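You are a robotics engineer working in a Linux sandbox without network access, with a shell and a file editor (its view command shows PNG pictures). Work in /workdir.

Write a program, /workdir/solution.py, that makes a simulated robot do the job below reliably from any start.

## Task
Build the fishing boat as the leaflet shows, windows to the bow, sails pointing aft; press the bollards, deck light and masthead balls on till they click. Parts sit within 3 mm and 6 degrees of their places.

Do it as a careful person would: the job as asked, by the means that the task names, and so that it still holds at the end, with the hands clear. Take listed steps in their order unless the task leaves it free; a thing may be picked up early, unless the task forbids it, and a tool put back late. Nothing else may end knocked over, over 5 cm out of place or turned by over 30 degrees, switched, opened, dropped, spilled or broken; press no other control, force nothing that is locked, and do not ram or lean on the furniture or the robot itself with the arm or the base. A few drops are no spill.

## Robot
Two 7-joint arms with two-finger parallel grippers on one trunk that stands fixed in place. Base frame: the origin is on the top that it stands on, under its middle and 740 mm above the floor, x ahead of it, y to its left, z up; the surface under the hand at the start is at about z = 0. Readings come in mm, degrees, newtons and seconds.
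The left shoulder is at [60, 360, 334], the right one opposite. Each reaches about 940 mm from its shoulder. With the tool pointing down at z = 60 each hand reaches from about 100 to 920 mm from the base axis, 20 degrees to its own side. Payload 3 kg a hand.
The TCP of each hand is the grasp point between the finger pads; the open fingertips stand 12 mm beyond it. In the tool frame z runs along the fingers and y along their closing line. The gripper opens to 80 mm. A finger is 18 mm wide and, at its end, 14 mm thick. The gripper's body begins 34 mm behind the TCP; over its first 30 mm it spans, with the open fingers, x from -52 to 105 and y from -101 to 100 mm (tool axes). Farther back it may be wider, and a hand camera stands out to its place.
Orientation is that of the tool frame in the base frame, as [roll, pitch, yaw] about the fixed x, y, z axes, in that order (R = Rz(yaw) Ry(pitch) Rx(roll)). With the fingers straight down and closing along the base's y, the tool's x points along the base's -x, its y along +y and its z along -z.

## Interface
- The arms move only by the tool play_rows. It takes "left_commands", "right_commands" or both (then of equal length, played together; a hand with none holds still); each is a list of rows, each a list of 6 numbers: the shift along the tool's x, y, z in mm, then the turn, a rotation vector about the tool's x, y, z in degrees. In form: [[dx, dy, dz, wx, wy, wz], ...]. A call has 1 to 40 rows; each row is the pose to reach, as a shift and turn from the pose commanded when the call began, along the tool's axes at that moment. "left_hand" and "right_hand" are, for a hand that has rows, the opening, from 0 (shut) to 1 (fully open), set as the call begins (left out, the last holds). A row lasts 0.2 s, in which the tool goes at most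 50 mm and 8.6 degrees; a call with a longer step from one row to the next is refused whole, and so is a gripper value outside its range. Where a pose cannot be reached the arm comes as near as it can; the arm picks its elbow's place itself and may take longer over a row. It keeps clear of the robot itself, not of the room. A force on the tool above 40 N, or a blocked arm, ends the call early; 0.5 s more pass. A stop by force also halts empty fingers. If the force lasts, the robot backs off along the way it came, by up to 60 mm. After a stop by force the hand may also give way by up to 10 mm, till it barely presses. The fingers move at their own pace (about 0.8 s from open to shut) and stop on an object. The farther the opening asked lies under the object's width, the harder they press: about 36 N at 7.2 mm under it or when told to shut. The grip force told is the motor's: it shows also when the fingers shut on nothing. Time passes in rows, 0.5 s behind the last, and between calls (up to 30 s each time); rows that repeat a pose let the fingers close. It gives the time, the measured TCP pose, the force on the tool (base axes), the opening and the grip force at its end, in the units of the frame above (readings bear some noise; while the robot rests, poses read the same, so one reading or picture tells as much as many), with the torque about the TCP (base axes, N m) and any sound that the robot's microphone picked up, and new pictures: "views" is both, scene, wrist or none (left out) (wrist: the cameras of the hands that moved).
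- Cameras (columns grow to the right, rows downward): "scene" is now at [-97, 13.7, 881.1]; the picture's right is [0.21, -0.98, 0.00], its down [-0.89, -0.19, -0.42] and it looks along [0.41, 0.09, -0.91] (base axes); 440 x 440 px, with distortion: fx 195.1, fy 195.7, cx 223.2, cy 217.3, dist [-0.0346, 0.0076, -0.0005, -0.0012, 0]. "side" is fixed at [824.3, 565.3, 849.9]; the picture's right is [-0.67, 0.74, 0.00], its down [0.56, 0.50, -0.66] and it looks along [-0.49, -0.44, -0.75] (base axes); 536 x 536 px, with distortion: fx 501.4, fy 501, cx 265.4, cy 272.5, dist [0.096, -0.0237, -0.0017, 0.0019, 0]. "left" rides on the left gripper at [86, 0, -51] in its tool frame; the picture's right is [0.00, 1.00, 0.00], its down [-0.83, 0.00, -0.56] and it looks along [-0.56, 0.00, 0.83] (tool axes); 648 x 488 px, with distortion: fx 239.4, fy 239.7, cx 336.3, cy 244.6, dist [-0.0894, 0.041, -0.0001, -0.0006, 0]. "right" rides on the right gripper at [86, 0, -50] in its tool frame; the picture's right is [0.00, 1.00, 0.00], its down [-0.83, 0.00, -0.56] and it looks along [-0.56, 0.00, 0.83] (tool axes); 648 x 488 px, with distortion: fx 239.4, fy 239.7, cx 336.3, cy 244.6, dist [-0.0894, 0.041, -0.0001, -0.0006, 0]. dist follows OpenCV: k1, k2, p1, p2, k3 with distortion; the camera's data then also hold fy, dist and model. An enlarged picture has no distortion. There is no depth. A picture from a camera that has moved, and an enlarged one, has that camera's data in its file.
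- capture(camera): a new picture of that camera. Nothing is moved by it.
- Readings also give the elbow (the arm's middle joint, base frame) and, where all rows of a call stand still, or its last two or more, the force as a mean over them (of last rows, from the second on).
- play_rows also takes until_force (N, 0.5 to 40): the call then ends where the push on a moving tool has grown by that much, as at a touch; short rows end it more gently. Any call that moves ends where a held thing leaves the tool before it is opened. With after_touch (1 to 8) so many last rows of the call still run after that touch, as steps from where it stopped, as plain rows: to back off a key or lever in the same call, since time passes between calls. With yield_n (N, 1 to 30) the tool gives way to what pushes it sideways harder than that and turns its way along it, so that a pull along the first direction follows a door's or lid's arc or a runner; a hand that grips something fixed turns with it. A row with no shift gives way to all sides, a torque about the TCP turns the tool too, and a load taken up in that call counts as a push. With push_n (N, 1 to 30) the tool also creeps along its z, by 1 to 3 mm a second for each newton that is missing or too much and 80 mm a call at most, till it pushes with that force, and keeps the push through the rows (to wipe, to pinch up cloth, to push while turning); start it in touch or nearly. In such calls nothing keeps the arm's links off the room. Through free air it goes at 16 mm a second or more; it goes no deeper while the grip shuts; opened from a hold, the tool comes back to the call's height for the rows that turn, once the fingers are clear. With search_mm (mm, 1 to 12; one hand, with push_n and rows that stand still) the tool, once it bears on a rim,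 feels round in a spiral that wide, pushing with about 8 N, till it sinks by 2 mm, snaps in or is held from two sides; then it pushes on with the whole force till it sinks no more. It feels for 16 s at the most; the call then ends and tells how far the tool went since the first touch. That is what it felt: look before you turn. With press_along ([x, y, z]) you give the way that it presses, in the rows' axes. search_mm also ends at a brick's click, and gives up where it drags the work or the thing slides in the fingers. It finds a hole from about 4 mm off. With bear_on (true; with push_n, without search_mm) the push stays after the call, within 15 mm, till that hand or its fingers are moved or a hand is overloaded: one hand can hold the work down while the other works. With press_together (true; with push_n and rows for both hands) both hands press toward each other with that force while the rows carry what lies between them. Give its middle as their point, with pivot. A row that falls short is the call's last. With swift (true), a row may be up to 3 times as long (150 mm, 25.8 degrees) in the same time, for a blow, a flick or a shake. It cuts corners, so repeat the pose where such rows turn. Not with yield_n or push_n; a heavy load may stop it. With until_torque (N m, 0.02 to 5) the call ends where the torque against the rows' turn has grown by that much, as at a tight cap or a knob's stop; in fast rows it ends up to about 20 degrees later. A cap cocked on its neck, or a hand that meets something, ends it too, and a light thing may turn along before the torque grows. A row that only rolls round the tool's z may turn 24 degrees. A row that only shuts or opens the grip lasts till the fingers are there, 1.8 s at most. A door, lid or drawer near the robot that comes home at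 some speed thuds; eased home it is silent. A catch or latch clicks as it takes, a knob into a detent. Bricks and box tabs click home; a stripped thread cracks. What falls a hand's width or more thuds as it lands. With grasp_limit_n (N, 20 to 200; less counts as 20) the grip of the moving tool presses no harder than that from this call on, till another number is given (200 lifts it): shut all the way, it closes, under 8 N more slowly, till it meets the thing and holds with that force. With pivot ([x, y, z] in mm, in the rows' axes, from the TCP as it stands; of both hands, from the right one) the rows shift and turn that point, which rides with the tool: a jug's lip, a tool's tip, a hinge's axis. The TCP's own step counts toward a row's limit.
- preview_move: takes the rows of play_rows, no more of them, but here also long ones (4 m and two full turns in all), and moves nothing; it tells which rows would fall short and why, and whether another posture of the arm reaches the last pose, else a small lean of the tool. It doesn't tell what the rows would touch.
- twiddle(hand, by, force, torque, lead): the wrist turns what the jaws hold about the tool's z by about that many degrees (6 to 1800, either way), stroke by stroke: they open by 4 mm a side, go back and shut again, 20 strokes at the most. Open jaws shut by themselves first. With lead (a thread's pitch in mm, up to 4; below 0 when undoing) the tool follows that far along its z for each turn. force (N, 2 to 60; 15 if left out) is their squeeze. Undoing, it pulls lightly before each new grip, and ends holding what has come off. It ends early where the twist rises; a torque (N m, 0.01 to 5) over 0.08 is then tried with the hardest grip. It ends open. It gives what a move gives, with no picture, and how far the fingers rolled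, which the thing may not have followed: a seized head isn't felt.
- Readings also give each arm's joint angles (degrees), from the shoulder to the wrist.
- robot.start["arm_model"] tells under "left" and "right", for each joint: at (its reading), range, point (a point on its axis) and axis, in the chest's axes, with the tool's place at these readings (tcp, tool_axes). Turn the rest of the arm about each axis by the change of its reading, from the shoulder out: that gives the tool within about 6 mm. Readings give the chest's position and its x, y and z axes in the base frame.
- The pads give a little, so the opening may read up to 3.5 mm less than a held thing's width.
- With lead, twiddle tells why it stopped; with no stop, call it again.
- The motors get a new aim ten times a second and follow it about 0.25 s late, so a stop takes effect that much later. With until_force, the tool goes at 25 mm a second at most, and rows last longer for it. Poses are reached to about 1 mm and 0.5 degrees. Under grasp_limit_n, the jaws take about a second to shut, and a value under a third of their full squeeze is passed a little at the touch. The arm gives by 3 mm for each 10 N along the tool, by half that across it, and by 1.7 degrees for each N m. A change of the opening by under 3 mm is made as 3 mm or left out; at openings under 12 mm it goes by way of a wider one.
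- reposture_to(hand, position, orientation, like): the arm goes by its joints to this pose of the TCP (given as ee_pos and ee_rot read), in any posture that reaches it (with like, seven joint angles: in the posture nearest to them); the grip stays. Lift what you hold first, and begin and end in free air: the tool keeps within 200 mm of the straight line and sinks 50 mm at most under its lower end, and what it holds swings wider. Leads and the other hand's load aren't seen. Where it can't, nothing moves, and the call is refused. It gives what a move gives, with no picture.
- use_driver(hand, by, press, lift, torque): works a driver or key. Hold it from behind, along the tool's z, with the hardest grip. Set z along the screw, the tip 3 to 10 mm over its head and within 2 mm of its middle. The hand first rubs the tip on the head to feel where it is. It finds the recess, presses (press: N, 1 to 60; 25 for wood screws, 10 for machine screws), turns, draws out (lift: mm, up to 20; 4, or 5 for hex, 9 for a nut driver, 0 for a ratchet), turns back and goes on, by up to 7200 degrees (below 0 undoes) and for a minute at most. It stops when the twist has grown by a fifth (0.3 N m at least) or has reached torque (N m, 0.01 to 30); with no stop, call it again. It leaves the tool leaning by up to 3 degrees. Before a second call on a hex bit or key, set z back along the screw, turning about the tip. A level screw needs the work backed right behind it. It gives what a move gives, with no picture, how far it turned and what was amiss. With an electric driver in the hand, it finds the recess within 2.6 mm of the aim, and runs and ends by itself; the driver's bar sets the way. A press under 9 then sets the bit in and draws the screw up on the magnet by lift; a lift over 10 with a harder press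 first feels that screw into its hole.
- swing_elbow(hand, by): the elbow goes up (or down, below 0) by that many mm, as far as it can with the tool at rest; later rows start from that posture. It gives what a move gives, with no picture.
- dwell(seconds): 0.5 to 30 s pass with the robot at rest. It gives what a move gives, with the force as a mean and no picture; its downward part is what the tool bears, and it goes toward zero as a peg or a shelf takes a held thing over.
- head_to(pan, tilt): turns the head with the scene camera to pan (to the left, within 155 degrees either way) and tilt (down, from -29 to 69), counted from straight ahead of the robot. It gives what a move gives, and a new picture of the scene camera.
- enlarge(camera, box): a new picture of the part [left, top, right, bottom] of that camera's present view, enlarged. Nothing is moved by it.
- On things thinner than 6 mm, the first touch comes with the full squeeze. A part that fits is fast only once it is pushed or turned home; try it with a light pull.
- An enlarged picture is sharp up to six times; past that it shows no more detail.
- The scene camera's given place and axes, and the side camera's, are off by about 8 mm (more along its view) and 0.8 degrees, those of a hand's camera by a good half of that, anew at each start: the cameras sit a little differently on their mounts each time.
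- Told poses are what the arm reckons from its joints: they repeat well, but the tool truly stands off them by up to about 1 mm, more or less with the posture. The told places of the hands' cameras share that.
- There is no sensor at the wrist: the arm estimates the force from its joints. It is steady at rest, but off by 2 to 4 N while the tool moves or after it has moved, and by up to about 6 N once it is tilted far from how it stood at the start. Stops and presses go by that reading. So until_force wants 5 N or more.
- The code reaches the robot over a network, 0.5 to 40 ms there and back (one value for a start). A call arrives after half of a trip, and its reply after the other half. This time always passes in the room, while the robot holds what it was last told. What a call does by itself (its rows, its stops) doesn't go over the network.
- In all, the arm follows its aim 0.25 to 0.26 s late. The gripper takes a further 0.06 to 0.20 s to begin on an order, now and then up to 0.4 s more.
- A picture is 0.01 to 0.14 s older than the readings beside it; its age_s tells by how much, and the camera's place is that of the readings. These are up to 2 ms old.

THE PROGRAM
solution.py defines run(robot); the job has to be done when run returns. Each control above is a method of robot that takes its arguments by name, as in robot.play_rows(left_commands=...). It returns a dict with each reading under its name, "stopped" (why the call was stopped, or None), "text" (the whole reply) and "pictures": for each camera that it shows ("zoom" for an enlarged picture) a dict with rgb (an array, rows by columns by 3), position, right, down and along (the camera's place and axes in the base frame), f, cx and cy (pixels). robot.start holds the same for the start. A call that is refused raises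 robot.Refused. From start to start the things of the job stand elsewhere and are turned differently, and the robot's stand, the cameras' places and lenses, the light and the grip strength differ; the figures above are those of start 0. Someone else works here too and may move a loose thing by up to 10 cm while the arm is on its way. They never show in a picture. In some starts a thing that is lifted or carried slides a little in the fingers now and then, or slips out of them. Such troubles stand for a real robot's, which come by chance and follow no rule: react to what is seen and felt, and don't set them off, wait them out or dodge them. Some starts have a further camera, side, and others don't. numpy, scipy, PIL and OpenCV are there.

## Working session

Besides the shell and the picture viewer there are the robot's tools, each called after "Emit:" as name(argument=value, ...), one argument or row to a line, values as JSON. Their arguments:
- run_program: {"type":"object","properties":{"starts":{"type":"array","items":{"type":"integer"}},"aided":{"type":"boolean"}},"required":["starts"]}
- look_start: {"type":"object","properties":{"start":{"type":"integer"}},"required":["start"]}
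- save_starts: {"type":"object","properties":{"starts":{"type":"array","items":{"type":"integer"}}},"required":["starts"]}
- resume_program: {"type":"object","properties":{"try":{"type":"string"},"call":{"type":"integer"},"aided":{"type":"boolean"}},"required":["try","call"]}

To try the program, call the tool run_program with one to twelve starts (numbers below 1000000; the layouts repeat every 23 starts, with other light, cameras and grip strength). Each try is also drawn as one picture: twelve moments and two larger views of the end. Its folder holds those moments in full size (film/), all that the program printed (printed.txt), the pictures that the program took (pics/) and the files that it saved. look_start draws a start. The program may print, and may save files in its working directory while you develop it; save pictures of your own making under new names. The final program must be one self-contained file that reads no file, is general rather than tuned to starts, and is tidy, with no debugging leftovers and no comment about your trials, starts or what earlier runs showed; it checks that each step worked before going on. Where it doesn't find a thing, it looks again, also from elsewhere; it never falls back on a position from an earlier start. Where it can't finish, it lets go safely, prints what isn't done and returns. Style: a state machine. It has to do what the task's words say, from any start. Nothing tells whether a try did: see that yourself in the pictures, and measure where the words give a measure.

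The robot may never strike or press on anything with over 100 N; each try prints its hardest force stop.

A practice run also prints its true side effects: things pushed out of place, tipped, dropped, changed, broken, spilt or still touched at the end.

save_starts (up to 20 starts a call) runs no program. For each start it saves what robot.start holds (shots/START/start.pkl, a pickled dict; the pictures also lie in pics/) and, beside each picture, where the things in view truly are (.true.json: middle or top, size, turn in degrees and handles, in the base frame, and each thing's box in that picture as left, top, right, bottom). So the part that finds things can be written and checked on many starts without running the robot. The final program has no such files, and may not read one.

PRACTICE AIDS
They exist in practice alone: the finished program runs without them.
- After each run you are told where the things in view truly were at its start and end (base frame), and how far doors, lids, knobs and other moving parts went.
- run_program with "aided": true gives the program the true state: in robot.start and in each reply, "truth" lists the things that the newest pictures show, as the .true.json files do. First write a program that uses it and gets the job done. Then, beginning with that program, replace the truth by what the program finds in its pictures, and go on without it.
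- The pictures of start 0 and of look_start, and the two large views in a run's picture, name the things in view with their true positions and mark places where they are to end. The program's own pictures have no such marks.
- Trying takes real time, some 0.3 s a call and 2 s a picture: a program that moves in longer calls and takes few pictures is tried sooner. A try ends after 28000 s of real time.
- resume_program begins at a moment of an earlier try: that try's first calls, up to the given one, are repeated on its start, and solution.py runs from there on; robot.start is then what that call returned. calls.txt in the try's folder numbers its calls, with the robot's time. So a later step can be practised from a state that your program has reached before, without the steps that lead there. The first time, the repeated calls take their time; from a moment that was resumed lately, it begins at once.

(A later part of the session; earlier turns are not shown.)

```bash
cd /workdir && cat dev/x6.py | cut -c1-250; ls runs/025_start9 runs/024_start4; head -c 1500 runs/024_start4/printed.txt; tail -8 dev/tail.py | cut -c1-250
```

```text
import pickle,time
def run(robot):
    W=World(robot.start); hands={a.name:Hand(robot,W,a) for a in W.arms}; W.unknown=70
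    park=np.array([0,-45,0,105,0,120,-45.])
    for h in hands.values(): h.travel(park)
    out=[]; t0=time.time()
    def probe(h,centre,way,az,tilt,roll,z=22,d0=200,d1=84):
        u=frame(yaw=way)[:3,0]; yaw=way+az+(0 if tilt>0 else 180)
        poses=[tool_pose(np.r_[centre,z]+d*u,yaw,tilt)@nudge([0,0,0,roll,0,0]) for d in np.linspace(d0,d1,30)]
        P0=shifted(poses[0],25*u+110*UP)
        i,q=h.arm.postures(poses[15][None]); q=q[h.arm.slack(q)>6]
        if not len(q): return
        W.unknown=-100; room=W.arm_room(h.arm,q,h.arm.spheres[(h.arm.spheres[:,0]<6)|(h.arm.spheres[:,3]<-115)]); W.unknown=70
        for q in q[np.argsort(awkwardness(h.arm,q)-room/3)][:40:8]:
            for P in [poses[8],poses[0],*(shifted(poses[0],s*(25*u+110*UP)) for s in(.25,.5,.75,1))]: q=h.arm.follow(q,P[None])[0]
            if not h.arm.slack(q)>4: continue
            try: h.travel(q); break
            except Blocked as e: pass
        else: return
        rows=[[float(v) for v in(*(inverse(h.pose)@P)[:3,3],*spin_of(inverse(h.pose)@P))] for P in poses]
        r=robot.preview_move(**{h.name+'_commands':rows})
        out.append((h.name,centre,way,az,tilt,roll,h.opening,poses,{k.name:v for k,v in W.postures.items()},r['text']))
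        pickle.dump(out,open('probe.pkl','wb'))
    R,L=hands['right'],hands['left']
    R.play([[0.]*6],30); L.play([[0.]*6],30)
    for way in (0,75):
        for az,tilt,roll in itertools.product((-45,0,45),(-22,40,58),(0,)): probe(R,(60,-360),way,az,tilt,roll)
    for az,tilt,roll in itertools.product((-25,25),(55,),(-15,15)): probe(R,(60,-360),0,az,tilt,roll)
    R.travel(park); R.travel(np.array([-80,-45,0,105,0,120,-45.]))
    for way in (15,75):
        for az,tilt,roll in itertools.product((0,45),(-22,0,25,58),(0,)): probe(L,(60,-360),way,az,tilt,roll)
    probe(L,(60,-360),60,90,0,0,d0=260,d1=144)
    L.play([[0.]*6],80); probe(L,(60,-360),75,0,58,0); probe(L,(60,-360),75,45,58,0); L.play([[0.]*6],30)
    for way in (0,60,100):
        for az,tilt,roll in itertools.product((0,),(-22,0,25,58),(0,)): probe(L,(0,0),way,az,tilt,roll,d0=146,d1=30)
    print(len(out),time.time()-t0)
runs/024_start4:
calls.txt
film
film.png
pics
printed.txt
solution.py

runs/025_start9:
calls.txt
film
film.png
pics
printed.txt
probe.pkl
solution.py
Traceback (most recent call last):
  File "solution.py", line 2667, in run
    if W.arm_room(arm,qs[:8],arm.bulk[arm.bulk['link']<TOOL],[])[-1]<-250: continue
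       ~~~~~~~~~~^^^^^^^^^^^^^^^^^^^^^^^^^^^^^^^^^^^^^^^^^^^^^^^
  File "solution.py", line 993, in arm_room
    separation(centres[:, hand], radii[hand], centres[:, fore], radii[fore] - 4)], 0)
    ~~~~~~~~~~^^^^^^^^^^^^^^^^^^^^^^^^^^^^^^^^^^^^^^^^^^^^^^^^^^^^^^^^^^^^^^^^^^
  File "solution.py", line 888, in separation
    return (np.sqrt(np.maximum(squares, 0)) - a_radii[:, None] - b_radii).min((1, 2))
           ~~~~~~~~~~~~~~~~~~~~~~~~~~~~~~~~~~~~~~~~~~~~~~~~~~~~~~~~~~~~~~~~~~^^^^^^^^
ValueError: zero-size array to reduction operation minimum which has no identity
            b.todo=[s for s in STEPS if s.name not in d['done']]
            b.run(State.PLAN)
        else: b.run()
    except Exception:
        if hasattr(type(robot),'offline'): raise
        print(traceback.format_exc()); NOTES.append('CRASH '+traceback.format_exc()[-300:])
    say('END sim %.0f real %.0f cpu %.0f'%(REC.t,time.time()-t0,time.process_time()))
    _print('left',len(b.todo),'real %.0f'%(time.time()-t0),'|',len(NOTES),'; '.join(NOTES[-4:]))
```

```bash
cd /workdir && python3 - <<'E'
import pickle
o=pickle.load(open('runs/025_start9/probe.pkl','rb')); print(len(o)); print(o[0][-1][:700])
E
cat > dev/x7.py <<'E'
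import pickle
def run(robot):
    W=World(robot.start); hands={a.name:Hand(robot,W,a) for a in W.arms}; W.unknown=70; P=Planner(W)
    park=np.array([0,-45,0,105,0,120,-45.])
    for h in hands.values(): h.travel(park)
    h=hands['right']; h.play(STANDSTILL,28)
    pts=np.array([t['centre'][:2] for t in robot.start['truth']],float)
    cand=grid(np.arange(250.,450,10),np.arange(-540.,-250,10)); d=np.linalg.norm(cand[:,None]-pts,axis=2).min(1)
    d2=np.linalg.norm((cand+[60,0])[:,None]-pts,axis=2).min(1)
    spot=cand[np.minimum(d,d2).argmax()]; print('spot',spot,np.minimum(d,d2).max())
    W.unknown=0
    r=P.reach(h.arm,tool_pose([*spot,90],180,50)[None],np.zeros(1),60)
    W.unknown=70; h.travel(r.posture)
    for tilt in (0+35,45,55,62,70):
        assert h.glide(tool_pose([*spot,60],180,tilt),20)
        low=(hand_centres(tool_pose([0,0,0],0,tilt)[None],np.array([28.]))[0][:,2]-HAND['radius']).min()
        h.glide(tool_pose([*spot,-low+6],180,tilt),8,until_force=6)
        r=h.play(h.rows(tool_pose([*spot,-low-8],180,tilt),0.7),until_force=5)
        print(tilt,'model %.1f'%-low,'touch',r['right_ee_pos'],r['right_ft_force'],r['right_torque'],r['stopped'] and r['stopped'][:30])
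    h.glide(tool_pose([*spot,120],180,60),20)
    out=[]
    u=frame(yaw=-12)[:3,0]; c=np.array([60,-360,0])
    h.glide(tool_pose(c+220*u+120*UP,168,60),20); h.glide(tool_pose(c+170*u+60*UP,168,60),10,until_force=8)
    for tilt,z,az in ((48,14,0),(52,17,0),(56,20,0),(60,23,0),(65,27,0),(70,31,0),(56,20,20),(56,20,-20)):
        poses=[tool_pose(c+z*UP+d*u,168+az,tilt) for d in np.arange(140,105,-1.)]
        r=robot.preview_move(right_commands=[six_of(inverse(h.pose)@p).tolist() for p in poses])
        print(tilt,z,az,r['text'][:230].replace('\n',' | '))
    h.glide(tool_pose(c+220*u+160*UP,168,60),20)
E
python3 build.py dev/x7.py
```

```text
960Traceback (most recent call last):
  File "<stdin>", line 2, in <module>
KeyError: -1
```

Emit:
run_program(
  starts=[4],
  aided=true,
)

```text
start 4: the program ran to its end; ended at 46 s after 35 calls; force stops 0; side effects: none; picture: runs/026_start4/film.png
truly, at the start (base frame, mm): boat hull middle [223.0, 17.0, 68.0], turned -103.0 degrees; deckhouse middle [260.0, -296.0, 13.0], turned -148.0 degrees; wheelhouse middle [18.0, -147.0, 16.0], turned -131.0 degrees; cabin roof middle [421.0, -184.0, 8.0], turned -1.0 degrees; red side lamp middle [169.0, 243.0, 9.0], turned -1.0 degrees; green side lamp middle [288.0, 237.0, 9.0], turned 96.0 degrees; smokestack middle [374.0, -10.0, 23.0], turned 39.0 degrees; teal fish load middle [250.0, -388.0, 12.0], turned 104.0 degrees; orange fish load middle [494.0, -175.0, 12.0], turned 157.0 degrees; winch drum middle [398.0, -259.0, 11.0], turned -18.0 degrees; mast middle [448.0, 264.0, 82.0], turned -94.0 degrees; orange sail middle [380.0, 304.0, 54.0], turned -94.0 degrees; mast middle [458.0, 413.0, 82.0], turned -94.0 degrees; white sail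 middle [388.0, 408.0, 48.0], turned -94.0 degrees; mast collar middle [236.0, 397.0, 8.0], turned -71.0 degrees; deck light middle [166.0, -383.0, 8.0], turned -143.0 degrees
truly, at the end (base frame, mm): boat hull middle [223.0, 17.0, 68.0], turned -103.0 degrees; deckhouse middle [260.0, -296.0, 13.0], turned -148.0 degrees; wheelhouse middle [18.0, -147.0, 16.0], turned -131.0 degrees; cabin roof middle [421.0, -184.0, 8.0], turned -1.0 degrees; red side lamp middle [169.0, 243.0, 9.0], turned -1.0 degrees; green side lamp middle [288.0, 237.0, 9.0], turned 96.0 degrees; smokestack middle [374.0, -10.0, 23.0], turned 39.0 degrees; teal fish load middle [250.0, -388.0, 12.0], turned 104.0 degrees; orange fish load middle [494.0, -175.0, 12.0], turned 157.0 degrees; winch drum middle [398.0, -259.0, 11.0], turned -18.0 degrees; mast middle [448.0, 264.0, 82.0], turned -94.0 degrees; orange sail middle [380.0, 304.0, 54.0], turned -94.0 degrees; mast middle [458.0, 413.0, 82.0], turned -94.0 degrees; white sail middle [388.0, 408.0, 48.0], turned -94.0 degrees; mast collar middle [236.0, 397.0, 8.0], turned -71.0 degrees; deck light middle [166.0, -383.0, 8.0], turned -143.0 degrees
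40.] 243.31872102244824
35 model 13.8 touch [439.9, -540.2, 15.4] [-1.9, -0.5, 0.5] [-0.23, -0.08, 0.04] stopped in row 11 (right hand)
45 model 13.6 touch [440.2, -540.3, 15.3] [-1.1, -0.1, 0.0] [-0.37, -0.09, -0.02] stopped in row 11 (right hand)
55 model 17.7 touch [440.0, -540.5, 17.2] [-0.2, 0.0, -0.2] [-0.31, -0.04, 0.01] stopped in row 11 (right hand)
62 model 25.6 touch [440.5, -540.3, 24.8] [-0.6, -1.6, -1.6] [-0.2, -0.07, 0.01] stopped in row 12 (right hand)
70 model 35.1 touch [440.3, -540.1, 34.0] [0.2, -0.5, -1.0] [-0.36, -0.02, 0.02] stopped in row 12 (right hand)
48 14 0 right hand would fall short: row 1, 2, 3, 4, 5, 6, 7, 8, 9, 10, 11, 12, 13, 14, 15, 16, 17, 18, 19, 20, 21, 22, 23, 24, 25, 26, 27, 28, 29, 30, 31, 32, 33, 34, 35 (row 1: joint 4 at its end (1 is at the shoulder); short by 226.0 m
52 17 0 right hand would fall short: row 1, 2, 3, 4, 5, 6, 7, 8, 9, 10, 11, 12, 13, 14, 15, 16, 17, 18, 19, 20, 21, 22, 23, 24, 25, 26, 27, 28, 29, 30, 31, 32, 33, 34, 35 (row 1: joint 4 at its end (1 is at the shoulder); short by 225.0 m
56 20 0 right hand would fall short: row 1, 2, 3, 4, 5, 6, 7, 8, 9, 10, 11, 12, 13, 14, 15, 16, 17, 18, 19, 20, 21, 22, 23, 24, 25, 26, 27, 28, 29, 30, 31, 32, 33, 34, 35 (row 1: joint 4 at its end (1 is at the shoulder); short by 223.0 m
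60 23 0 right hand would fall short: row 1, 2, 3, 4, 5, 6, 7, 8, 9, 10, 11, 12, 13, 14, 15, 16, 17, 18, 19, 20, 21, 22, 23, 24, 25, 26, 27, 28, 29, 30, 31, 32, 33, 34, 35 (row 1: joint 4 at its end (1 is at the shoulder); short by 222.0 m
65 27 0 right hand would fall short: row 1, 2, 3, 4, 5, 6, 7, 8, 9, 10, 11, 12, 13, 14, 15, 16, 17, 18, 19, 20, 21, 22, 23, 24, 25, 26, 27, 28, 29, 30, 31, 32, 33, 34, 35 (row 1: joint 4 at its end (1 is at the shoulder); short by 220.0 m
70 31 0 right hand would fall short: row 1, 2, 3, 4, 5, 6, 7, 8, 9, 10, 11, 12, 13, 14, 15, 16, 17, 18, 19, 20, 21, 22, 23, 24, 25, 26, 27, 28, 29, 30, 31, 32, 33, 34, 35 (row 1: joint 4 at its end (1 is at the shoulder); short by 219.0 m
56 20 20 right hand would fall short: row 1, 2, 3, 4, 5, 6, 7, 8, 9, 10, 11, 12, 13, 14, 15, 16, 17, 18, 19, 20, 21, 22, 23, 24, 25, 26, 27, 28, 29, 30, 31, 32, 33, 34, 35 (row 1: joint 4 at its end (1 is at the shoulder); short by 223.0 m
56 20 -20 right hand would fall short: row 1, 2, 3, 4, 5, 6, 7, 8, 9, 10, 11, 12, 13, 14, 15, 16, 17, 18, 19, 20, 21, 22, 23, 24, 25, 26, 27, 28, 29, 30, 31, 32, 33, 34, 35 (row 1: joint 4 at its end (1 is at the shoulder); short by 223.0 m
```

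```bash
cd /workdir && cat > dev/q3.py <<'E'
import sys; A0=sys.argv[1:]; sys.argv=['x']; exec(open('/workdir/dev/p2.py').read().split("if __name__=='__main__'")[0])
rng=np.random.default_rng(0)
def poses(o,mid,z):
    n=len(o)
    R=Rotation.from_euler('z',o[:,:1],degrees=True).as_matrix()@FINGERS_DOWN@Rotation.from_euler('YX',o[:,1:3],degrees=True).as_matrix()
    pts=FINGER.corners[None]+np.outer(o[:,3]/2,[0,1,0])[:,None]
    w=np.einsum('nij,nkj->nki',R,pts); low=w[np.arange(n),w[...,2].argmin(1)]
    P=np.tile(np.eye(4),(n,1,1)); P[:,:3,:3]=R; P[:,:3,3]=np.c_[mid+np.outer(o[:,4],u),np.full(n,z)]-low
    return P
for run,name in (('23_9','mast collar'),('23_4','deck light'),('23_3','green side lamp')):
    b=load(run); W=b.world; step=next(s for s in STEPS if s.name==name); part=W.parts[step]
    mid=carry(part.pose,part.shape.middle)[:2]; base=min((a.shoulder[:2] for a in W.arms),key=lambda s:np.linalg.norm(s-mid)); u=unit(mid-base); r0=np.linalg.norm(mid-base)
    az=math.degrees(math.atan2(u[1],u[0]))
    _print(run,'r0 %.1f'%r0,'radial',u.round(2),'axis',part.pose[:3,2].round(2))
    with b.planner.ahead(b.todo,step):
      for z in (15,9,4):
        n=40000
        o=np.c_[rng.uniform(0,360,n),rng.uniform(-35,70,n),rng.uniform(-30,30,n),rng.choice([0,30,80],n),rng.uniform(-3,18,n)]
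        room=b.planner.hand_room(poses(o,mid,z),0,o[:,3],[part]); o=o[room>-1.5]
        for arm in W.arms:
            P=poses(o,mid,z); r=b.planner.reach(arm,P,o[:,4]*5,30,[part],b.planner.idles(arm)[0]) if len(o) else None
            _print('  z',z,len(o),'min',o[:,4].min(initial=99).round(1),arm.name,r and ((o[r.index]-[az,0,0,0,0]).round(1),r.posture.round()))
E
python3 dev/q3.py
```

```text
23_9 r0 111.6 radial [ 1. -0.] axis [-0.  0.  1.]
  z 15 105 min 1.4 right (array([171.4, -34. ,   1.6,  80. ,  10.2]), array([ 47.,  84.,  59.,  52., -28.,  65., -91.]))
  z 15 105 min 1.4 left (array([44.5, 57.5,  2.4,  0. ,  3.7]), array([ -3.,  13., -15., 167.,  29.,  60.,  -5.]))
  z 9 70 min 4.0 right (array([177. , -31.3,   3.4,  80. ,  16.4]), array([  57.,   75.,   35.,   50.,   -3.,   64., -104.]))
  z 9 70 min 4.0 left (array([26.8, 53.1, 27.6, 80. ,  4. ]), array([-21.,  10.,   1., 168.,  38.,  60., -17.]))
  z 4 50 min 3.8 right (array([184.3, -31.6,   9.2,  80. ,  16.3]), array([-132.,  -80., -128.,   55.,  -22.,   61., -103.]))
  z 4 50 min 3.8 left (array([35.3, 52.8,  9.4, 30. ,  3.8]), array([ -7.,  11.,  -8., 169.,  32.,  54.,  -9.]))
23_4 r0 107.0 radial [ 1.  -0.2] axis [-0.9 -0.5  0. ]
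  z 15 441 min 3.7 right (array([47.6, 60.2,  5.6, 80. ,  3.7]), array([ -0.,  14.,   6., 164., -36.,  62.,   3.]))
  z 15 441 min 3.7 left (array([47.6, 60.2,  5.6, 80. ,  3.7]), array([62., 65., 14., 68., 67., 49., 56.]))
  z 9 240 min 4.3 right (array([42.4, 58.9,  4.4, 80. ,  4.3]), array([ -6.,  15.,   6., 164., -34.,  61.,   3.]))
  z 9 240 min 4.3 left (array([42.4, 58.9,  4.4, 80. ,  4.3]), array([55., 72., 27., 61., 45., 50., 64.]))
  z 4 108 min 5.3 right (array([38.8, 54.7,  6.1, 80. ,  5.3]), array([ -1.,  13.,  -0., 166., -34.,  56.,   4.]))
  z 4 108 min 5.3 left (array([38.8, 54.7,  6.1, 80. ,  5.3]), array([54., 74., 32., 60., 34., 48., 68.]))
23_3 r0 124.9 radial [0.9 0.3] axis [-0. -0.  1.]
  z 15 0 min 99.0 right None
  z 15 0 min 99.0 left None
  z 9 0 min 99.0 right None
  z 9 0 min 99.0 left None
  z 4 0 min 99.0 right None
  z 4 0 min 99.0 left None
```

```bash
cd /workdir && cat > dev/x7.py <<'E'
import pickle,re
def run(robot):
    W=World(robot.start); hands={a.name:Hand(robot,W,a) for a in W.arms}; W.unknown=70; P=Planner(W)
    park=np.array([0,-45,0,105,0,120,-45.])
    for h in hands.values(): h.travel(park)
    h=hands['right']; h.play(STANDSTILL,24)
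    u=frame(yaw=-12)[:3,0]; c=np.array([60,-360,0])
    W.unknown=0
    r=P.reach(h.arm,tool_pose(c+170*u+70*UP,-12,56)[None],np.zeros(1),30)
    W.unknown=70; h.travel(r.posture); W.unknown=-100
    for opening in (24,80):
      h.play(STANDSTILL,opening)
      for tilt,z in ((46,15.5),(50,15.5),(54,16.5),(58,21),(62,25)):
        line=[]
        for az,roll in ((0,0),(15,0),(-15,0),(30,0),(-30,0),(0,10),(15,10),(15,-10)):
            ds=np.arange(146,107,-1.)
            poses=np.array([tool_pose(c+z*UP+d*u,-12+az,tilt)@nudge([0,0,0,roll,0,0]) for d in ds])
            r=robot.preview_move(right_commands=[six_of(inverse(h.pose)@p).tolist() for p in poses])
            m=re.search(r'short: row (\d+)',r['text']); k=int(m.group(1)) if m else 40
            why=re.search(r'\(row \d+: ([^;]*)',r['text'])
            room=W.room(hand_centres(poses,np.full(len(ds),opening)),HAND,W.things())
            line.append('%d/%d:%d(%d)%s'%(az,roll,146-k+2,ds[room>0].min(initial=199),'J' if why and 'joint' in why.group(1) else ''))
        print(opening,tilt,' '.join(line))
    print(r['text'][-300:])
    h.glide(tool_pose(c+220*u+160*UP,-12,60),20)
E
python3 build.py dev/x7.py
```

```text
(no output)
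```

Emit:
run_program(
  starts=[4],
  aided=true,
)

```text
start 4: the program ran to its end; ended at 16 s after 90 calls; force stops 0; side effects: none; picture: runs/027_start4/film.png
truly, at the start (base frame, mm): boat hull middle [223.0, 17.0, 68.0], turned -103.0 degrees; deckhouse middle [260.0, -296.0, 13.0], turned -148.0 degrees; wheelhouse middle [18.0, -147.0, 16.0], turned -131.0 degrees; cabin roof middle [421.0, -184.0, 8.0], turned -1.0 degrees; red side lamp middle [169.0, 243.0, 9.0], turned -1.0 degrees; green side lamp middle [288.0, 237.0, 9.0], turned 96.0 degrees; smokestack middle [374.0, -10.0, 23.0], turned 39.0 degrees; teal fish load middle [250.0, -388.0, 12.0], turned 104.0 degrees; orange fish load middle [494.0, -175.0, 12.0], turned 157.0 degrees; winch drum middle [398.0, -259.0, 11.0], turned -18.0 degrees; mast middle [448.0, 264.0, 82.0], turned -94.0 degrees; orange sail middle [380.0, 304.0, 54.0], turned -94.0 degrees; mast middle [458.0, 413.0, 82.0], turned -94.0 degrees; white sail middle [388.0, 408.0, 48.0], turned -94.0 degrees; mast collar middle [236.0, 397.0, 8.0], turned -71.0 degrees; deck light middle [166.0, -383.0, 8.0], turned -143.0 degrees
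truly, at the end (base frame, mm): boat hull middle [223.0, 17.0, 68.0], turned -103.0 degrees; deckhouse middle [260.0, -296.0, 13.0], turned -148.0 degrees; wheelhouse middle [18.0, -147.0, 16.0], turned -131.0 degrees; cabin roof middle [421.0, -184.0, 8.0], turned -1.0 degrees; red side lamp middle [169.0, 243.0, 9.0], turned -1.0 degrees; green side lamp middle [288.0, 237.0, 9.0], turned 96.0 degrees; smokestack middle [374.0, -10.0, 23.0], turned 39.0 degrees; teal fish load middle [250.0, -388.0, 12.0], turned 104.0 degrees; orange fish load middle [494.0, -175.0, 12.0], turned 157.0 degrees; winch drum middle [398.0, -259.0, 11.0], turned -18.0 degrees; mast middle [448.0, 264.0, 82.0], turned -94.0 degrees; orange sail middle [380.0, 304.0, 54.0], turned -94.0 degrees; mast middle [458.0, 413.0, 82.0], turned -94.0 degrees; white sail middle [388.0, 408.0, 48.0], turned -94.0 degrees; mast collar middle [236.0, 397.0, 8.0], turned -71.0 degrees; deck light middle [166.0, -383.0, 8.0], turned -143.0 degrees
24 46 0/0:129(141) 15/0:131(141) -15/0:131(141) 30/0:131(140) -30/0:131(140) 0/10:131(141) 15/10:135(144) 15/-10:128(138)
24 50 0/0:122(134) 15/0:124(134) -15/0:124(134) 30/0:125(134) -30/0:125(134) 0/10:123(134) 15/10:129(138) 15/-10:121(132)
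24 54 0/0:115(127) 15/0:117(127) -15/0:116(127) 30/0:119(131) -30/0:118(131) 0/10:116(127) 15/10:121(131) 15/-10:114(125)
24 58 0/0:108(121) 15/0:110(126) -15/0:109(126) 30/0:112(131) -30/0:111(131) 0/10:109(123) 15/10:114(129) 15/-10:108(123)
24 62 0/0:108(121) 15/0:109(126) -15/0:108(126) 30/0:115(131) -30/0:112(131) 0/10:108(123) 15/10:109(129) 15/-10:109(122)
80 46 0/0:129(141) 15/0:131(141) -15/0:131(141) 30/0:131(140) -30/0:131(140) 0/10:131(141) 15/10:136(144) 15/-10:128(138)
80 50 0/0:122(134) 15/0:125(134) -15/0:124(134) 30/0:125(139) -30/0:125(139) 0/10:123(134) 15/10:129(138) 15/-10:121(132)
80 54 0/0:115(127) 15/0:117(127) -15/0:116(127) 30/0:119(139) -30/0:118(139) 0/10:116(127) 15/10:121(132) 15/-10:114(125)
80 58 0/0:108(119) 15/0:110(126) -15/0:109(126) 30/0:115(139) -30/0:111(139) 0/10:109(120) 15/10:114(133) 15/-10:108(119)
80 62 0/0:108(113) 15/0:109(126) -15/0:108(126) 30/0:123(139) -30/0:115(139) 0/10:108(120) 15/10:109(133) 15/-10:109(118)
right hand would fall short: row 39 (row 39: the arm would meet the robot's body; short by 3.0 mm and 0.0 degrees; no clear posture reaches the last pose from here; it does with the tool turned by [6.0, 11.0, -8.0] degrees about the base axes)
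```

```bash
cd /workdir && sed -n '/^def run(robot):$/,$p' runs/025_start9/solution.py | tail -n +3 | cut -c1-240 | tail -42; python3 - <<'E'
import pickle
o=pickle.load(open('runs/025_start9/probe.pkl','rb')); print({k:(v if not hasattr(v,'shape') else v.shape) for k,v in o[0].items()})
E
cat dev/t_meet.py | cut -c1-240
```

```text
def run(robot):
    import pickle
    b=Builder(robot); W=b.world; R,L=W.arms; rng=np.random.default_rng(int(abs(sum(robot.start['left_joint angles']))*10))
    out=[]
    def hand_gap(P,op,col):
        c=hand_centres(P[None],np.array([op]))[0]; return (np.hypot(c[:,0]-col[0],c[:,1]-col[1])-col[2]-HAND['radius']-HAND['berth']).min()
    sets=[(R,(60,360,70),(250,250),(-120,25)),(L,(60,360,70),(280,330),(-110,60)),(L,(60,-360,70),(250,-250),(-25,120)),(R,(0,0,8),(220,-60),(-130,60)),(L,(0,0,8),(220,60),(-60,130))]
    for arm,col,xy,(t0,t1) in sets:
        for h in b.hands.values(): b.park(h)
        h=b.hands[arm]
        for yaw0 in (0,90,180,270):
            P=np.array([tool_pose([*xy,z],yaw0+d,0) for z in (275,310) for d in (0,15,-15)])
            r=b.planner.reach(arm,P,np.arange(6)*1.,0)
            if not r: continue
            try: h.travel(r.posture)
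            except Trouble: continue
            for op in (80,26):
                h.release(op); n=0
                for _ in range(900):
                    if n>=30: break
                    th=np.radians(rng.uniform(t0,t1)); u=np.array([np.cos(th),np.sin(th),0]); z=rng.choice([rng.uniform(10,30),rng.uniform(10,120)])
                    T=tool_pose([col[0],col[1],z],yaw0+rng.uniform(-50,50),rng.uniform(-30,55))@nudge([0,0,0,rng.uniform(-14,14),0,0])
                    d=next(d for d in range(300,0,-2) if hand_gap(shifted(T,d*u),op,col)<26)
                    if d>(215 if col[2]>20 else 170): continue
                    T=shifted(T,d*u); way=six_of(inverse(h.pose)@T)
                    poses=[h.pose@nudge(way*k/8) for k in range(1,9)]+[shifted(T,-1.6*k*u) for k in range(1,33)]
                    q=W.postures[arm]; qs=[]
                    for p in poses[:8]+poses[11::4]: q=arm.follow(q,p[None])[0]; qs.append(q)
                    qs=np.array(qs)
                    if not np.all(arm.slack(qs)>3): continue
                    rows=[six_of(inverse(h.pose)@p).tolist() for p in poses]
                    try: t=robot.preview_move(**{h.name+'_commands':rows})['text']
                    except robot.Refused as e: t='REFUSED '+str(e)
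                    out.append(dict(arm=h.name,col=col,op=h.opening,poses=np.array(poses),qs=qs,text=t,other=W.postures[W.other(arm)])); n+=1
            h.release(80)
    pickle.dump(out,open('probe.pkl','wb')); print(len(out))
{'arm': 'right', 'col': (60, 360, 70), 'op': 79.9, 'poses': (40, 4, 4), 'qs': (16, 7), 'text': "right hand would fall short: row 30, 31, 32, 33, 34, 35, 36, 37, 38, 39, 40 (row 30: the arm would meet the robot's body; short by 4.0 mm and 0.0 degrees; no clear posture reaches the last pose from here; it does with the tool turned by [13.0, 7.0, 3.0] degrees about the base axes)", 'other': (7,)}
import sys,glob; A=sys.argv[1:]; sys.argv=['x']; exec(open('/workdir/dev/replay.py').read().split("if __name__")[0])
def nm(s): return f'L{s["link"]}' if s['link']<6 else 'finger' if s['jaw'] else 'cam' if s['at'][0]>30 else 'conn' if s['at'][0]<-30 else 'palmlow' if s['radius']==8 else 'palm' if s['at'][2]>-100 else 'flange'
for run in A:
    C=calls_of(run); st=C[0][3]; arms={n:Arm(n,st) for n in('left','right')}; seen=set()
    for n,name,k,r in C[1:]:
        if name!='play_rows' or not isinstance(r,dict): continue
        h='left' if 'left_commands' in k else 'right'; a=arms[h]; o=arms['left' if h=='right' else 'right']
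        S=a.opened(r[h+'_grip_width']); S=S[S['link']>2]; c=a.centres(np.array(r[h+'_joint angles']),S)[0]; out={}
        for cn,(x,y) in (('own',a.shoulder[:2]),('oth',o.shoulder[:2]),('pole',(0,0))):
            g=np.hypot(c[:,0]-x,c[:,1]-y)-S['radius']
            for s,gg,p in zip(S,g,c):
                if gg<(60 if cn=='pole' else 112) and p[2]<(500 if cn=='pole' else 300) and gg<out.get((cn,nm(s)),(999,))[0]: out[cn,nm(s)]=(gg,p[2],np.degrees(np.arctan2(p[1]-y,p[0]-x)))
        meet='would meet' in r['text']; key=(meet,*np.round(np.array(r[h+'_ee_pos'])/3))
        low=any(v[0]<104 and v[1]<150 for kk,v in out.items() if kk[0]!='pole')
        if (meet or low) and key not in seen:
            seen.add(key); print(run,n,'MEET '+r['text'].split('would meet')[1][:12] if meet else 'ok',' '.join('%s.%s %.0f z%.0f a%.0f;'%(*kk,*v) for kk,v in out.items()))
```

```bash
cd /workdir && cat > dev/x7.py <<'E'
import pickle,re
def run(robot):
    W=World(robot.start); hands={a.name:Hand(robot,W,a) for a in W.arms}; W.unknown=70; P=Planner(W)
    park=np.array([0,-45,0,105,0,120,-45.])
    for h in hands.values(): h.travel(park)
    h=hands['right']; h.play(STANDSTILL,24)
    c=np.array([60,-360,0])
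    for way in (0,):
      u=frame(yaw=way)[:3,0]
      W.unknown=0
      r=P.reach(h.arm,tool_pose(c+170*u+70*UP,way,56)[None],np.zeros(1),30)
      W.unknown=70; h.travel(r.posture); W.unknown=-100
      for tilt,z in ((46,18),(50,18),(54,19),(58,23),(62,27)):
        line=[]
        for az,roll in ((0,0),(20,0),(-20,0),(15,-10)):
            at=lambda d:tool_pose(c+z*UP+d*u,way+az,tilt)@nudge([0,0,0,roll*0.5,0,0])
            h.glide(at(146),10,until_force=8)
            rows=[six_of(inverse(h.pose)@at(d)).tolist() for d in np.arange(145,105,-1.)]
            pv=robot.preview_move(right_commands=rows); m=re.search(r'short: row (\d+)',pv['text'])
            r=h.play(rows,until_force=8); d=(h.pose[:3,3]-c)@u
            room=W.room(hand_centres(h.pose[None],np.array([24.])),HAND,W.things())
            line.append('%d/%d: %.1f a%.1f (room %.1f) pv %s'%(az,roll,d,angle(h.pose,at(d)),room[0],m and 146-int(m.group(1))))
        print(tilt,' | '.join(line))
      print(r['stopped'],[l for l in r['text'].split('\n') if 'meet' in l])
      h.glide(at(150),20); h.glide(tool_pose(c+190*u+130*UP,way,60),20)
E
python3 build.py dev/x7.py; python3 - <<'E'
import json,glob,math
for s in range(23):
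    T=json.load(open(sorted(glob.glob(f'/workdir/shots/{s}/pics/*scene.true.json'))[0])); T=T if isinstance(T,list) else T.get('things',T)
    print(s,round(min(math.hypot(t['centre'][0]-230,t['centre'][1]+360) for t in T)),end='; ')
E
```

```text
0 73; 1 18; 2 36; 3 46; 4 34; 5 192; 6 49; 7 89; 8 94; 9 102; 10 85; 11 69; 12 40; 13 48; 14 74; 15 91; 16 85; 17 49; 18 130; 19 38; 20 75; 21 75; 22 28; 
```

Emit:
run_program(
  starts=[5],
  aided=true,
)

```text
start 5: the program ran to its end; ended at 173 s after 69 calls; force stops 0; side effects: none; picture: runs/028_start5/film.png
truly, at the start (base frame, mm): boat hull middle [304.0, 110.0, 68.0], turned -93.0 degrees; deckhouse middle [130.0, -29.0, 13.0], turned -3.0 degrees; wheelhouse middle [405.0, -197.0, 16.0], turned -21.0 degrees; cabin roof middle [419.0, -394.0, 8.0], turned 33.0 degrees; red side lamp middle [644.0, 331.0, 9.0], turned 0.0 degrees; green side lamp middle [198.0, 187.0, 9.0], turned -30.0 degrees; smokestack middle [506.0, -307.0, 23.0], turned 29.0 degrees; teal fish load middle [420.0, 49.0, 12.0], turned -123.0 degrees; orange fish load middle [131.0, -169.0, 12.0], turned 93.0 degrees; winch drum middle [148.0, 84.0, 11.0], turned 167.0 degrees; mast middle [363.0, 383.0, 82.0], turned -94.0 degrees; orange sail middle [295.0, 424.0, 54.0], turned -94.0 degrees; mast middle [373.0, 533.0, 82.0], turned -94.0 degrees; white sail middle [303.0, 528.0, 48.0], turned -94.0 degrees; mast collar middle [521.0, 353.0, 8.0], turned 143.0 degrees; deck light middle [270.0, -122.0, 8.0], turned 99.0 degrees
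truly, at the end (base frame, mm): boat hull middle [304.0, 110.0, 68.0], turned -93.0 degrees; deckhouse middle [130.0, -29.0, 13.0], turned -3.0 degrees; wheelhouse middle [405.0, -197.0, 16.0], turned -21.0 degrees; cabin roof middle [419.0, -394.0, 8.0], turned 33.0 degrees; red side lamp middle [644.0, 331.0, 9.0], turned 0.0 degrees; green side lamp middle [198.0, 187.0, 9.0], turned -30.0 degrees; smokestack middle [506.0, -307.0, 23.0], turned 29.0 degrees; teal fish load middle [420.0, 49.0, 12.0], turned -123.0 degrees; orange fish load middle [131.0, -169.0, 12.0], turned 93.0 degrees; winch drum middle [148.0, 84.0, 11.0], turned 167.0 degrees; mast middle [363.0, 383.0, 82.0], turned -94.0 degrees; orange sail middle [295.0, 424.0, 54.0], turned -94.0 degrees; mast middle [373.0, 533.0, 82.0], turned -94.0 degrees; white sail middle [303.0, 528.0, 48.0], turned -94.0 degrees; mast collar middle [521.0, 353.0, 8.0], turned 143.0 degrees; deck light middle [270.0, -122.0, 8.0], turned 99.0 degrees
46 0/0: 133.1 a0.2 (room -7.4) pv 130 | 20/0: 134.9 a0.4 (room -5.9) pv 131 | -20/0: 135.3 a0.3 (room -4.8) pv 131 | 15/-10: 132.8 a0.2 (room -6.8) pv 130
50 0/0: 125.7 a0.1 (room -7.7) pv 123 | 20/0: 128.7 a0.3 (room -5.4) pv 125 | -20/0: 128.0 a0.1 (room -5.8) pv 125 | 15/-10: 126.9 a0.3 (room -6.0) pv 123
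54 0/0: 118.6 a0.3 (room -7.7) pv 115 | 20/0: 121.9 a0.2 (room -5.4) pv 118 | -20/0: 120.7 a0.2 (room -6.2) pv 117 | 15/-10: 119.6 a0.2 (room -5.9) pv 116
58 0/0: 111.3 a0.4 (room -9.0) pv 107 | 20/0: 114.1 a0.4 (room -12.7) pv 111 | -20/0: 113.1 a0.2 (room -13.8) pv 110 | 15/-10: 112.4 a0.3 (room -10.8) pv 108
62 0/0: 111.0 a0.3 (room -9.1) pv 107 | 20/0: 118.2 a0.3 (room -8.8) pv 114 | -20/0: 114.4 a0.2 (room -12.4) pv 111 | 15/-10: 115.4 a0.4 (room -7.7) pv 112
None ["right hand out of reach, approached as far as the arm can: row 34 (row 34: the arm would meet the robot's body; short by 3.0 mm and 0.0 degrees)"]
```

```bash
cd /workdir && python3 dev/t_meet.py $(ls runs | grep -E '^02[0-3]_' | sed 's/^0//; s/_start/_/') 2>&1 | cut -c1-250 | head -50
```

```text
21_9 479 ok own.cam 98 z193 a-7; own.finger 96 z89 a9;
22_9 88 MEET  the robot's oth.conn 110 z133 a83; pole.L4 52 z223 a-22;
22_9 114 MEET  the robot's oth.conn 111 z127 a82;
23_4 359 MEET  the robot's own.cam 104 z178 a-10; own.finger 105 z79 a13;
23_4 367 MEET  the robot's oth.cam 97 z195 a-20; oth.finger 103 z92 a-5;
23_4 368 ok oth.cam 97 z195 a-20; oth.finger 99 z91 a2;
23_4 371 ok oth.cam 94 z152 a-21; oth.finger 99 z49 a3;
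23_4 373 ok oth.cam 93 z126 a-20; oth.finger 99 z23 a4;
23_4 374 MEET  the robot's oth.cam 93 z132 a-20; oth.finger 100 z29 a4;
23_4 378 MEET  the robot's oth.cam 104 z183 a-21; oth.finger 103 z80 a1;
23_4 393 MEET  the robot's own.cam 99 z196 a-22; own.finger 104 z93 a-2;
23_4 409 MEET  the robot's oth.palmlow 111 z136 a22; oth.conn 108 z157 a-17; oth.finger 104 z88 a3;
23_4 425 MEET  the robot's oth.cam 99 z198 a-19; oth.finger 103 z94 a3;
23_4 446 MEET  the robot's oth.cam 99 z196 a-19; oth.finger 104 z91 a1;
23_4 457 MEET  the robot's oth.cam 106 z189 a-22; oth.finger 103 z85 a-1;
23_4 477 MEET  the robot's oth.cam 101 z203 a-22; oth.finger 103 z100 a0;
23_4 479 MEET  the robot's oth.cam 101 z202 a-22; oth.finger 103 z99 a0;
23_8 128 ok oth.flange 111 z215 a-35; oth.cam 103 z149 a11;
23_8 293 MEET  the robot's pole.palm 59 z153 a-78;
23_8 349 MEET  the robot's own.palmlow 112 z132 a123; pole.flange 60 z153 a-102; pole.palm 58 z149 a-81;
23_8 360 MEET  the robot's pole.flange 60 z152 a-102; pole.palm 57 z148 a-81;
23_8 385 MEET  the robot's own.palmlow 111 z134 a124; pole.palm 60 z151 a-80;
23_8 390 MEET  the robot's own.palmlow 110 z138 a124;
23_9 61 MEET  the robot's oth.conn 110 z158 a5; oth.finger 106 z89 a-15;
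23_9 71 MEET  the robot's oth.conn 109 z157 a5; oth.finger 105 z89 a-15;
23_9 92 MEET  the robot's oth.conn 111 z167 a8; oth.finger 105 z98 a-10;
23_9 94 MEET  the robot's oth.conn 111 z166 a8; oth.finger 105 z97 a-10;
23_9 104 MEET  the robot's oth.conn 111 z154 a7; oth.finger 105 z85 a-12;
```

```bash
cd /workdir && cat > dev/q4.py <<'E'
import sys,re; sys.argv=['x']; exec(open('/workdir/dev/replay.py').read().split("if __name__")[0])
from scipy.optimize import least_squares
def nm(s): return f'L{s["link"]}' if s['link']<6 else 'finger' if s['jaw'] else 'cam' if s['at'][0]>30 else 'conn' if s['at'][0]<-30 else 'palmlow' if s['radius']==8 else 'palm' if s['at'][2]>-100 else 'flange'
cls=np.array([nm(s) for s in HAND]); names=sorted(set(cls))
D=[]
for e in pickle.load(open('runs/025_start9/probe.pkl','rb')):
    m=re.search(r'\(row (\d+): the arm would meet the robot.s body; short by ([\d.]+) mm and ([\d.]+)',e['text'])
    if not m or int(m.group(1))<11: continue
    k=int(m.group(1))-1; u=unit(e['poses'][k-1][:3,3]-e['poses'][k][:3,3]); P=shifted(e['poses'][k],float(m.group(2))*u)
    D.append((e['col'],hand_centres(P[None],np.array([e['op']]))[0]-[*e['col'][:2],0],e['arm']))
for pole in (0,1):
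    C=np.array([d[1] for d in D if (d[0][2]<20)==pole]); _print('pole' if pole else 'base',len(C))
    def gaps(p):
        if pole:
            r1,top,r2,z2,rb=p[:5]
            h=np.hypot(C[...,0],C[...,1])
            g=np.stack([h-r1,np.hypot(h,C[...,2]-z2)-r2])
        else:
            z0,R,back,zb,Rb,r1=p[:6]
            x=np.clip(C[...,0],-back,0)
            g=np.stack([np.linalg.norm(C-[0,0,z0],axis=-1)-R,np.linalg.norm(C-[-back,0,zb],axis=-1)-Rb,np.hypot(C[...,0],C[...,1])-r1])
        extra=np.r_[p[6:],0][[([n for n in names if n!='finger']+['finger']).index(c) for c in cls]]
        return g-HAND['radius']-extra
    f=lambda p:np.r_[gaps(p).min((0,2)),0.05*p[6:]]
    r=least_squares(f,np.r_[(43,0,60,50,0,0) if pole else (67,105,45,67,105,85),np.zeros(len(names)-1)],loss='soft_l1')
    e=f(r.x)[:len(C)]; _print(r.x[:6].round(1),dict(zip([n for n in names if n!='finger'],r.x[6:].round(1).tolist())),np.percentile(e,[1,5,25,50,75,95,99]).round(1))
    g=gaps(r.x); w=g.min(0).argmin(1); which=g.min(2).argmin(0)
    for n in names:
        for j in range(3):
            s=(cls[w]==n)&(which==j)
            if s.any(): _print('  ',n,j,s.sum(),np.percentile(e[s],[5,50,95]).round(1),'z',np.percentile(C[np.arange(len(C)),w][s,2],[0,50,100]).round())
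E
python3 dev/q4.py
```

```text
base 289
[ 80.  108.   59.   88.3 103.1 101.6] {np.str_('cam'): -7.3, np.str_('conn'): -4.5, np.str_('flange'): -0.4, np.str_('palm'): -1.9, np.str_('palmlow'): -3.0} [-17.1  -8.6  -2.    0.1   1.6   4.8   6.2]
   cam 0 60 [-4.7  0.3  4.1] z [ 61. 101. 118.]
   cam 1 2 [-1.9 -0.6  0.6] z [111. 111. 112.]
   cam 2 38 [-18.2  -0.3   5.5] z [122. 142. 214.]
   conn 0 55 [-4.8  0.4  1.9] z [ 66.  82. 114.]
   conn 1 1 [-0.2 -0.2 -0.2] z [74. 74. 74.]
   conn 2 3 [-9.8 -7.4  3.5] z [133. 171. 174.]
   finger 0 6 [-1.4  0.9  3.7] z [ 44.  74. 115.]
   finger 2 11 [-7.4  0.2  1.2] z [11. 27. 32.]
   flange 2 20 [-9.3 -0.2  7.6] z [130. 157. 236.]
   palm 0 17 [-6.  -0.2  3.7] z [52. 78. 93.]
   palmlow 0 60 [-3.9 -0.5  2.8] z [ 49.  74. 118.]
   palmlow 1 2 [0.2 0.2 0.3] z [ 73.  91. 109.]
   palmlow 2 14 [-8.2  2.8  5.7] z [ 35. 139. 175.]
pole 268
[  32.2 -148.2   54.6   29.6  -39.1   18.5] {np.str_('cam'): -12.5, np.str_('conn'): -0.1, np.str_('flange'): -10.0, np.str_('palm'): 2.5, np.str_('palmlow'): -3.0} [-9.9 -7.3 -2.4 -0.1  1.9  5.  14.6]
   cam 0 15 [-8.1 -1.7  5.4] z [ 89. 106. 183.]
   cam 1 8 [-3.1  3.3  6.5] z [30. 67. 78.]
   conn 0 20 [-3.   1.  12.9] z [ 83.  91. 148.]
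   conn 1 37 [-8.  -0.3 10.9] z [46. 66. 78.]
   finger 0 7 [-1.7 -0.1  3.4] z [ 91.  99. 104.]
   finger 1 87 [-6.3 -0.2  3.5] z [ 8. 25. 72.]
   flange 0 4 [-2.6  0.   1.9] z [153. 175. 202.]
   palm 0 22 [-9.9 -0.3  7.3] z [ 87. 105. 159.]
   palm 1 48 [-4.8  0.1  4. ] z [42. 64. 82.]
   palmlow 0 1 [2.3 2.3 2.3] z [82. 82. 82.]
   palmlow 1 19 [-5.4 -0.1  4.2] z [44. 58. 72.]
```

```bash
cd /workdir && python3 - <<'E'
s=open('dev/q4.py').read()
a=s.index("        if pole:\n"); b=s.index("        extra=")
s=s[:a]+'''        h=np.hypot(C[...,0],C[...,1])
        if pole:
            r1,za,r2,z2,zb,_=p[:6]
            g=np.stack([h-r1,np.hypot(h,C[...,2]-np.clip(C[...,2],za,z2))-r2,h*0+999])
        else:
            z0,R,back,x0,z1,r1=p[:6]
            x=np.clip(C[...,0],-back,x0)
            g=np.stack([np.sqrt((C[...,0]-x)**2+C[...,1]**2+(C[...,2]-z0)**2)-R,h*0+999,np.hypot(h,np.minimum(C[...,2]-z1,0))-r1])
'''+s[b:]
s=s.replace("(43,0,60,50,0,0) if pole else (67,105,45,67,105,85)","(33,20,55,40,0,0) if pole else (67,105,45,0,180,90)")
open('dev/q4.py','w').write(s)
E
python3 dev/q4.py
```

```text
base 289
[ 78.  110.3  45.2   0.8 112.2 104.7] {np.str_('cam'): -10.1, np.str_('conn'): -7.4, np.str_('flange'): -3.9, np.str_('palm'): -3.8, np.str_('palmlow'): -6.3} [-17.5  -7.6  -2.    0.    1.6   4.9   6.7]
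   cam 0 61 [-4.8  0.1  4.2] z [ 61. 102. 117.]
   cam 2 40 [-18.4  -0.7   5.1] z [118. 139. 214.]
   conn 0 56 [-5.1  0.4  2. ] z [ 66.  82. 114.]
   conn 2 3 [-10.1  -7.6   3.2] z [133. 171. 174.]
   finger 0 12 [-4.  -0.6  2. ] z [19. 38. 85.]
   finger 2 2 [0.2 0.5 0.7] z [115. 115. 116.]
   flange 2 17 [-9.4 -0.3  6.8] z [130. 156. 236.]
   palm 0 27 [-6.  -0.   3.2] z [52. 75. 96.]
   palm 2 3 [-1.   2.8  4.6] z [129. 183. 188.]
   palmlow 0 56 [-4.  -0.3  3.5] z [ 35.  74. 112.]
   palmlow 2 12 [-8.2  2.5  5.9] z [123. 139. 162.]
pole 268
[32.2 29.9 54.6 29.5  0.2 -4.5] {np.str_('cam'): -12.8, np.str_('conn'): -0.1, np.str_('flange'): -10.0, np.str_('palm'): 2.5, np.str_('palmlow'): -3.0} [-9.9 -7.3 -2.4 -0.1  1.9  5.2 14.6]
   cam 0 14 [-7.9 -1.7  5.8] z [ 89. 105. 183.]
   cam 1 8 [-2.8  3.6  6.8] z [30. 67. 78.]
   conn 0 20 [-3.   1.  12.9] z [ 83.  91. 148.]
   conn 1 37 [-8.  -0.3 10.9] z [46. 66. 78.]
   finger 0 7 [-1.7 -0.1  3.5] z [ 91.  99. 104.]
   finger 1 88 [-6.3 -0.2  3.5] z [ 8. 26. 72.]
   flange 0 4 [-2.6  0.   1.9] z [153. 175. 202.]
   palm 0 22 [-9.8 -0.3  7.3] z [ 87. 105. 159.]
   palm 1 48 [-4.8  0.1  4. ] z [42. 64. 82.]
   palmlow 0 1 [2.3 2.3 2.3] z [82. 82. 82.]
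   palmlow 1 19 [-5.4 -0.1  4.2] z [44. 58. 72.]
```

```bash
cd /workdir && cat > dev/q5.py <<'E'
exec(open('/workdir/dev/q4.py').read().split("for pole in")[0])
real={46:(18,(133.1,134.9,135.3,132.8)),50:(18,(125.7,128.7,128,126.9)),54:(19,(118.6,121.9,120.7,119.6)),58:(23,(111.3,114.1,113.1,112.4)),62:(27,(111,118.2,114.4,115.4))}
X=[hand_centres((tool_pose([d,0,z],az,t)@nudge([0,0,0,roll,0,0]))[None],np.array([24.]))[0] for t,(z,ds) in real.items() for d,(az,roll) in zip(ds,((0,0),(20,0),(-20,0),(15,-5)))]
C=np.array([d[1] for d in D if d[0][2]>20]+X); wgt=np.r_[np.ones(len(C)-20),np.full(20,2.)]
order=[n for n in names if n!='finger']+['finger']; ci=[order.index(c) for c in cls]
def gaps(p):
    z0,R,back,z1,z2,r1,r2=p[:7]; h=np.hypot(C[...,0],C[...,1]); z=C[...,2]
    g=np.stack([np.hypot(h,z-z0)-R,np.sqrt((C[...,0]+back)**2+C[...,1]**2+(z-z0)**2)-R,np.hypot(h,z-z1)-r1,np.hypot(h,z-np.clip(z,z2,260))-r2])
    return g-HAND['radius']-np.r_[p[7:],0][ci]
f=lambda p:np.r_[wgt*gaps(p).min((0,2)),0.05*p[7:]]
r=least_squares(f,np.r_[75,108,45,130,180,98,85,np.zeros(5)],loss='soft_l1')
e=f(r.x)[:len(C)]/wgt; _print(r.x[:7].round(1),dict(zip(map(str,order),r.x[7:].round(1).tolist())),np.percentile(e,[1,5,25,50,75,95,99]).round(1)); _print(e[-20:].round(1))
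g=gaps(r.x); w=g.min(0).argmin(1); which=g.min(2).argmin(0)
for n in names:
    for j in range(4):
        s=(cls[w]==n)&(which==j)
        if s.sum()>2: _print('  ',n,j,s.sum(),np.percentile(e[s],[5,50,95]).round(1),'z',np.percentile(C[np.arange(len(C)),w][s,2],[0,50,100]).round())
E
python3 dev/q5.py
```

```text
[ 77.7 110.   52.9 137.8 188.1 104.1  75.6] {'cam': -9.7, 'conn': -6.6, 'flange': 0.1, 'palm': -2.4, 'palmlow': -5.5} [-14.7  -5.9  -1.7   0.2   1.9   5.    6.7]
[-1.7 -0.1  0.2 -0.9 -2.   0.3 -0.4 -0.1 -2.2  0.  -1.2 -0.8 -2.9 -1.5 -2.5 -1.6 -0.1  0.3 -3.1  0.7]
   cam 0 63 [-3.9  0.8  4.8] z [ 61. 105. 119.]
   cam 2 43 [-14.6  -0.2   5.5] z [120. 127. 182.]
   conn 0 49 [-4.8  0.   2.1] z [ 66.  82. 114.]
   finger 0 26 [-3.2  0.1  2.7] z [ 19.  62. 116.]
   flange 2 19 [-11.7   0.2   5.3] z [128. 149. 176.]
   palm 0 33 [-5.1 -0.6  2.4] z [ 52.  75. 102.]
   palm 2 7 [2.  4.5 6.9] z [129. 149. 167.]
   palmlow 0 47 [-3.4 -0.2  3.7] z [ 35.  75. 112.]
   palmlow 1 3 [-5.3 -4.  -1.8] z [ 73.  90. 109.]
   palmlow 2 12 [-5.6  2.8  5.9] z [123. 139. 162.]
```

```bash
cd /workdir && grep -n "raised(\|way_out\|\.dive(\|columns" src/*.py | grep -v "^src/g_plan.py.*def " | cut -c1-170; cat src/a_geometry.py | sed -n 1,91p | grep -n "^def " 
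```

```text
src/c_vision.py:188:    odds: by how much to weigh the match of each pose (rows) and shift (columns).
src/f_world.py:54:        # What the robot takes for its own body, as upright columns: x, y, radius, top.
src/f_world.py:55:        self.columns = [(0, 0, 8, 600), *((arm.shoulder[0] - back, arm.shoulder[1], radius, top) for arm in self.arms
src/f_world.py:126:        for column_x, column_y, radius, top in self.columns:
src/g_plan.py:37:        return Targets(raised(self.poses, by), self.costs, self.heights, self.aside)
src/g_plan.py:120:    aims = raised(aims, np.maximum(carry(like, kind.shape.corners)[:, 2].min() + 0.6 - bottoms.min(1), 0))
src/g_plan.py:123:    higher_pad = raised(aims, (width / 2 + np.abs(shift)) * np.abs(np.radians(roll))) @ leaning
src/g_plan.py:165:            centres = hand_centres(raised(poses[alive], share * heights[alive]), openings[alive])
src/g_plan.py:191:                    ahead = arm.follow(at, raised(poses[index[some]], share * heights[index[some]]))
src/g_plan.py:228:        return Targets(raised(poses, early), early / 12, np.maximum(step.slide + HOVER - early, 50))
src/h_hand.py:36:        self.way_out = -np.inf          # while the fingers are among things: the height to go straight back to
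src/h_hand.py:146:        self.way_out = self.pose[2, 3]
src/h_hand.py:171:        rise, self.way_out = max(self.way_out - self.pose[2, 3], 0), -np.inf
src/j_builder.py:234:        hand.dive()
src/j_builder.py:247:            hand.way_out = top
src/j_builder.py:261:                place = self.planner.placing(self.hand.arm, self.part, transfer.hold, targets.raised(drop), idle)
src/j_builder.py:263:                    transfer.targets, transfer.place, transfer.idle = targets.raised(drop), place, idle
src/j_builder.py:299:        hand.dive()
src/j_builder.py:318:        hand.way_out = top
src/j_builder.py:412:            hand.dive()
src/j_builder.py:497:                hand.dive()
6:def frame(xyz=(0, 0, 0), yaw=0.0, rotation=None):
15:def spin(degrees):
20:def spin_of(rotation):
25:def nudge(six):
30:def nudges(sixes):
37:def six_of(pose):
42:def shifted(pose, by):
47:def inverse(pose):
51:def carry(pose, points):
56:def unit(vectors):
61:def wrap(degrees, period=360.0):
65:def yaw_of(pose):
69:def lean_of(pose):
74:def gap(a, b):
79:def angle(a, b):
84:def grid(*axes):
88:def span(reach, step):
```

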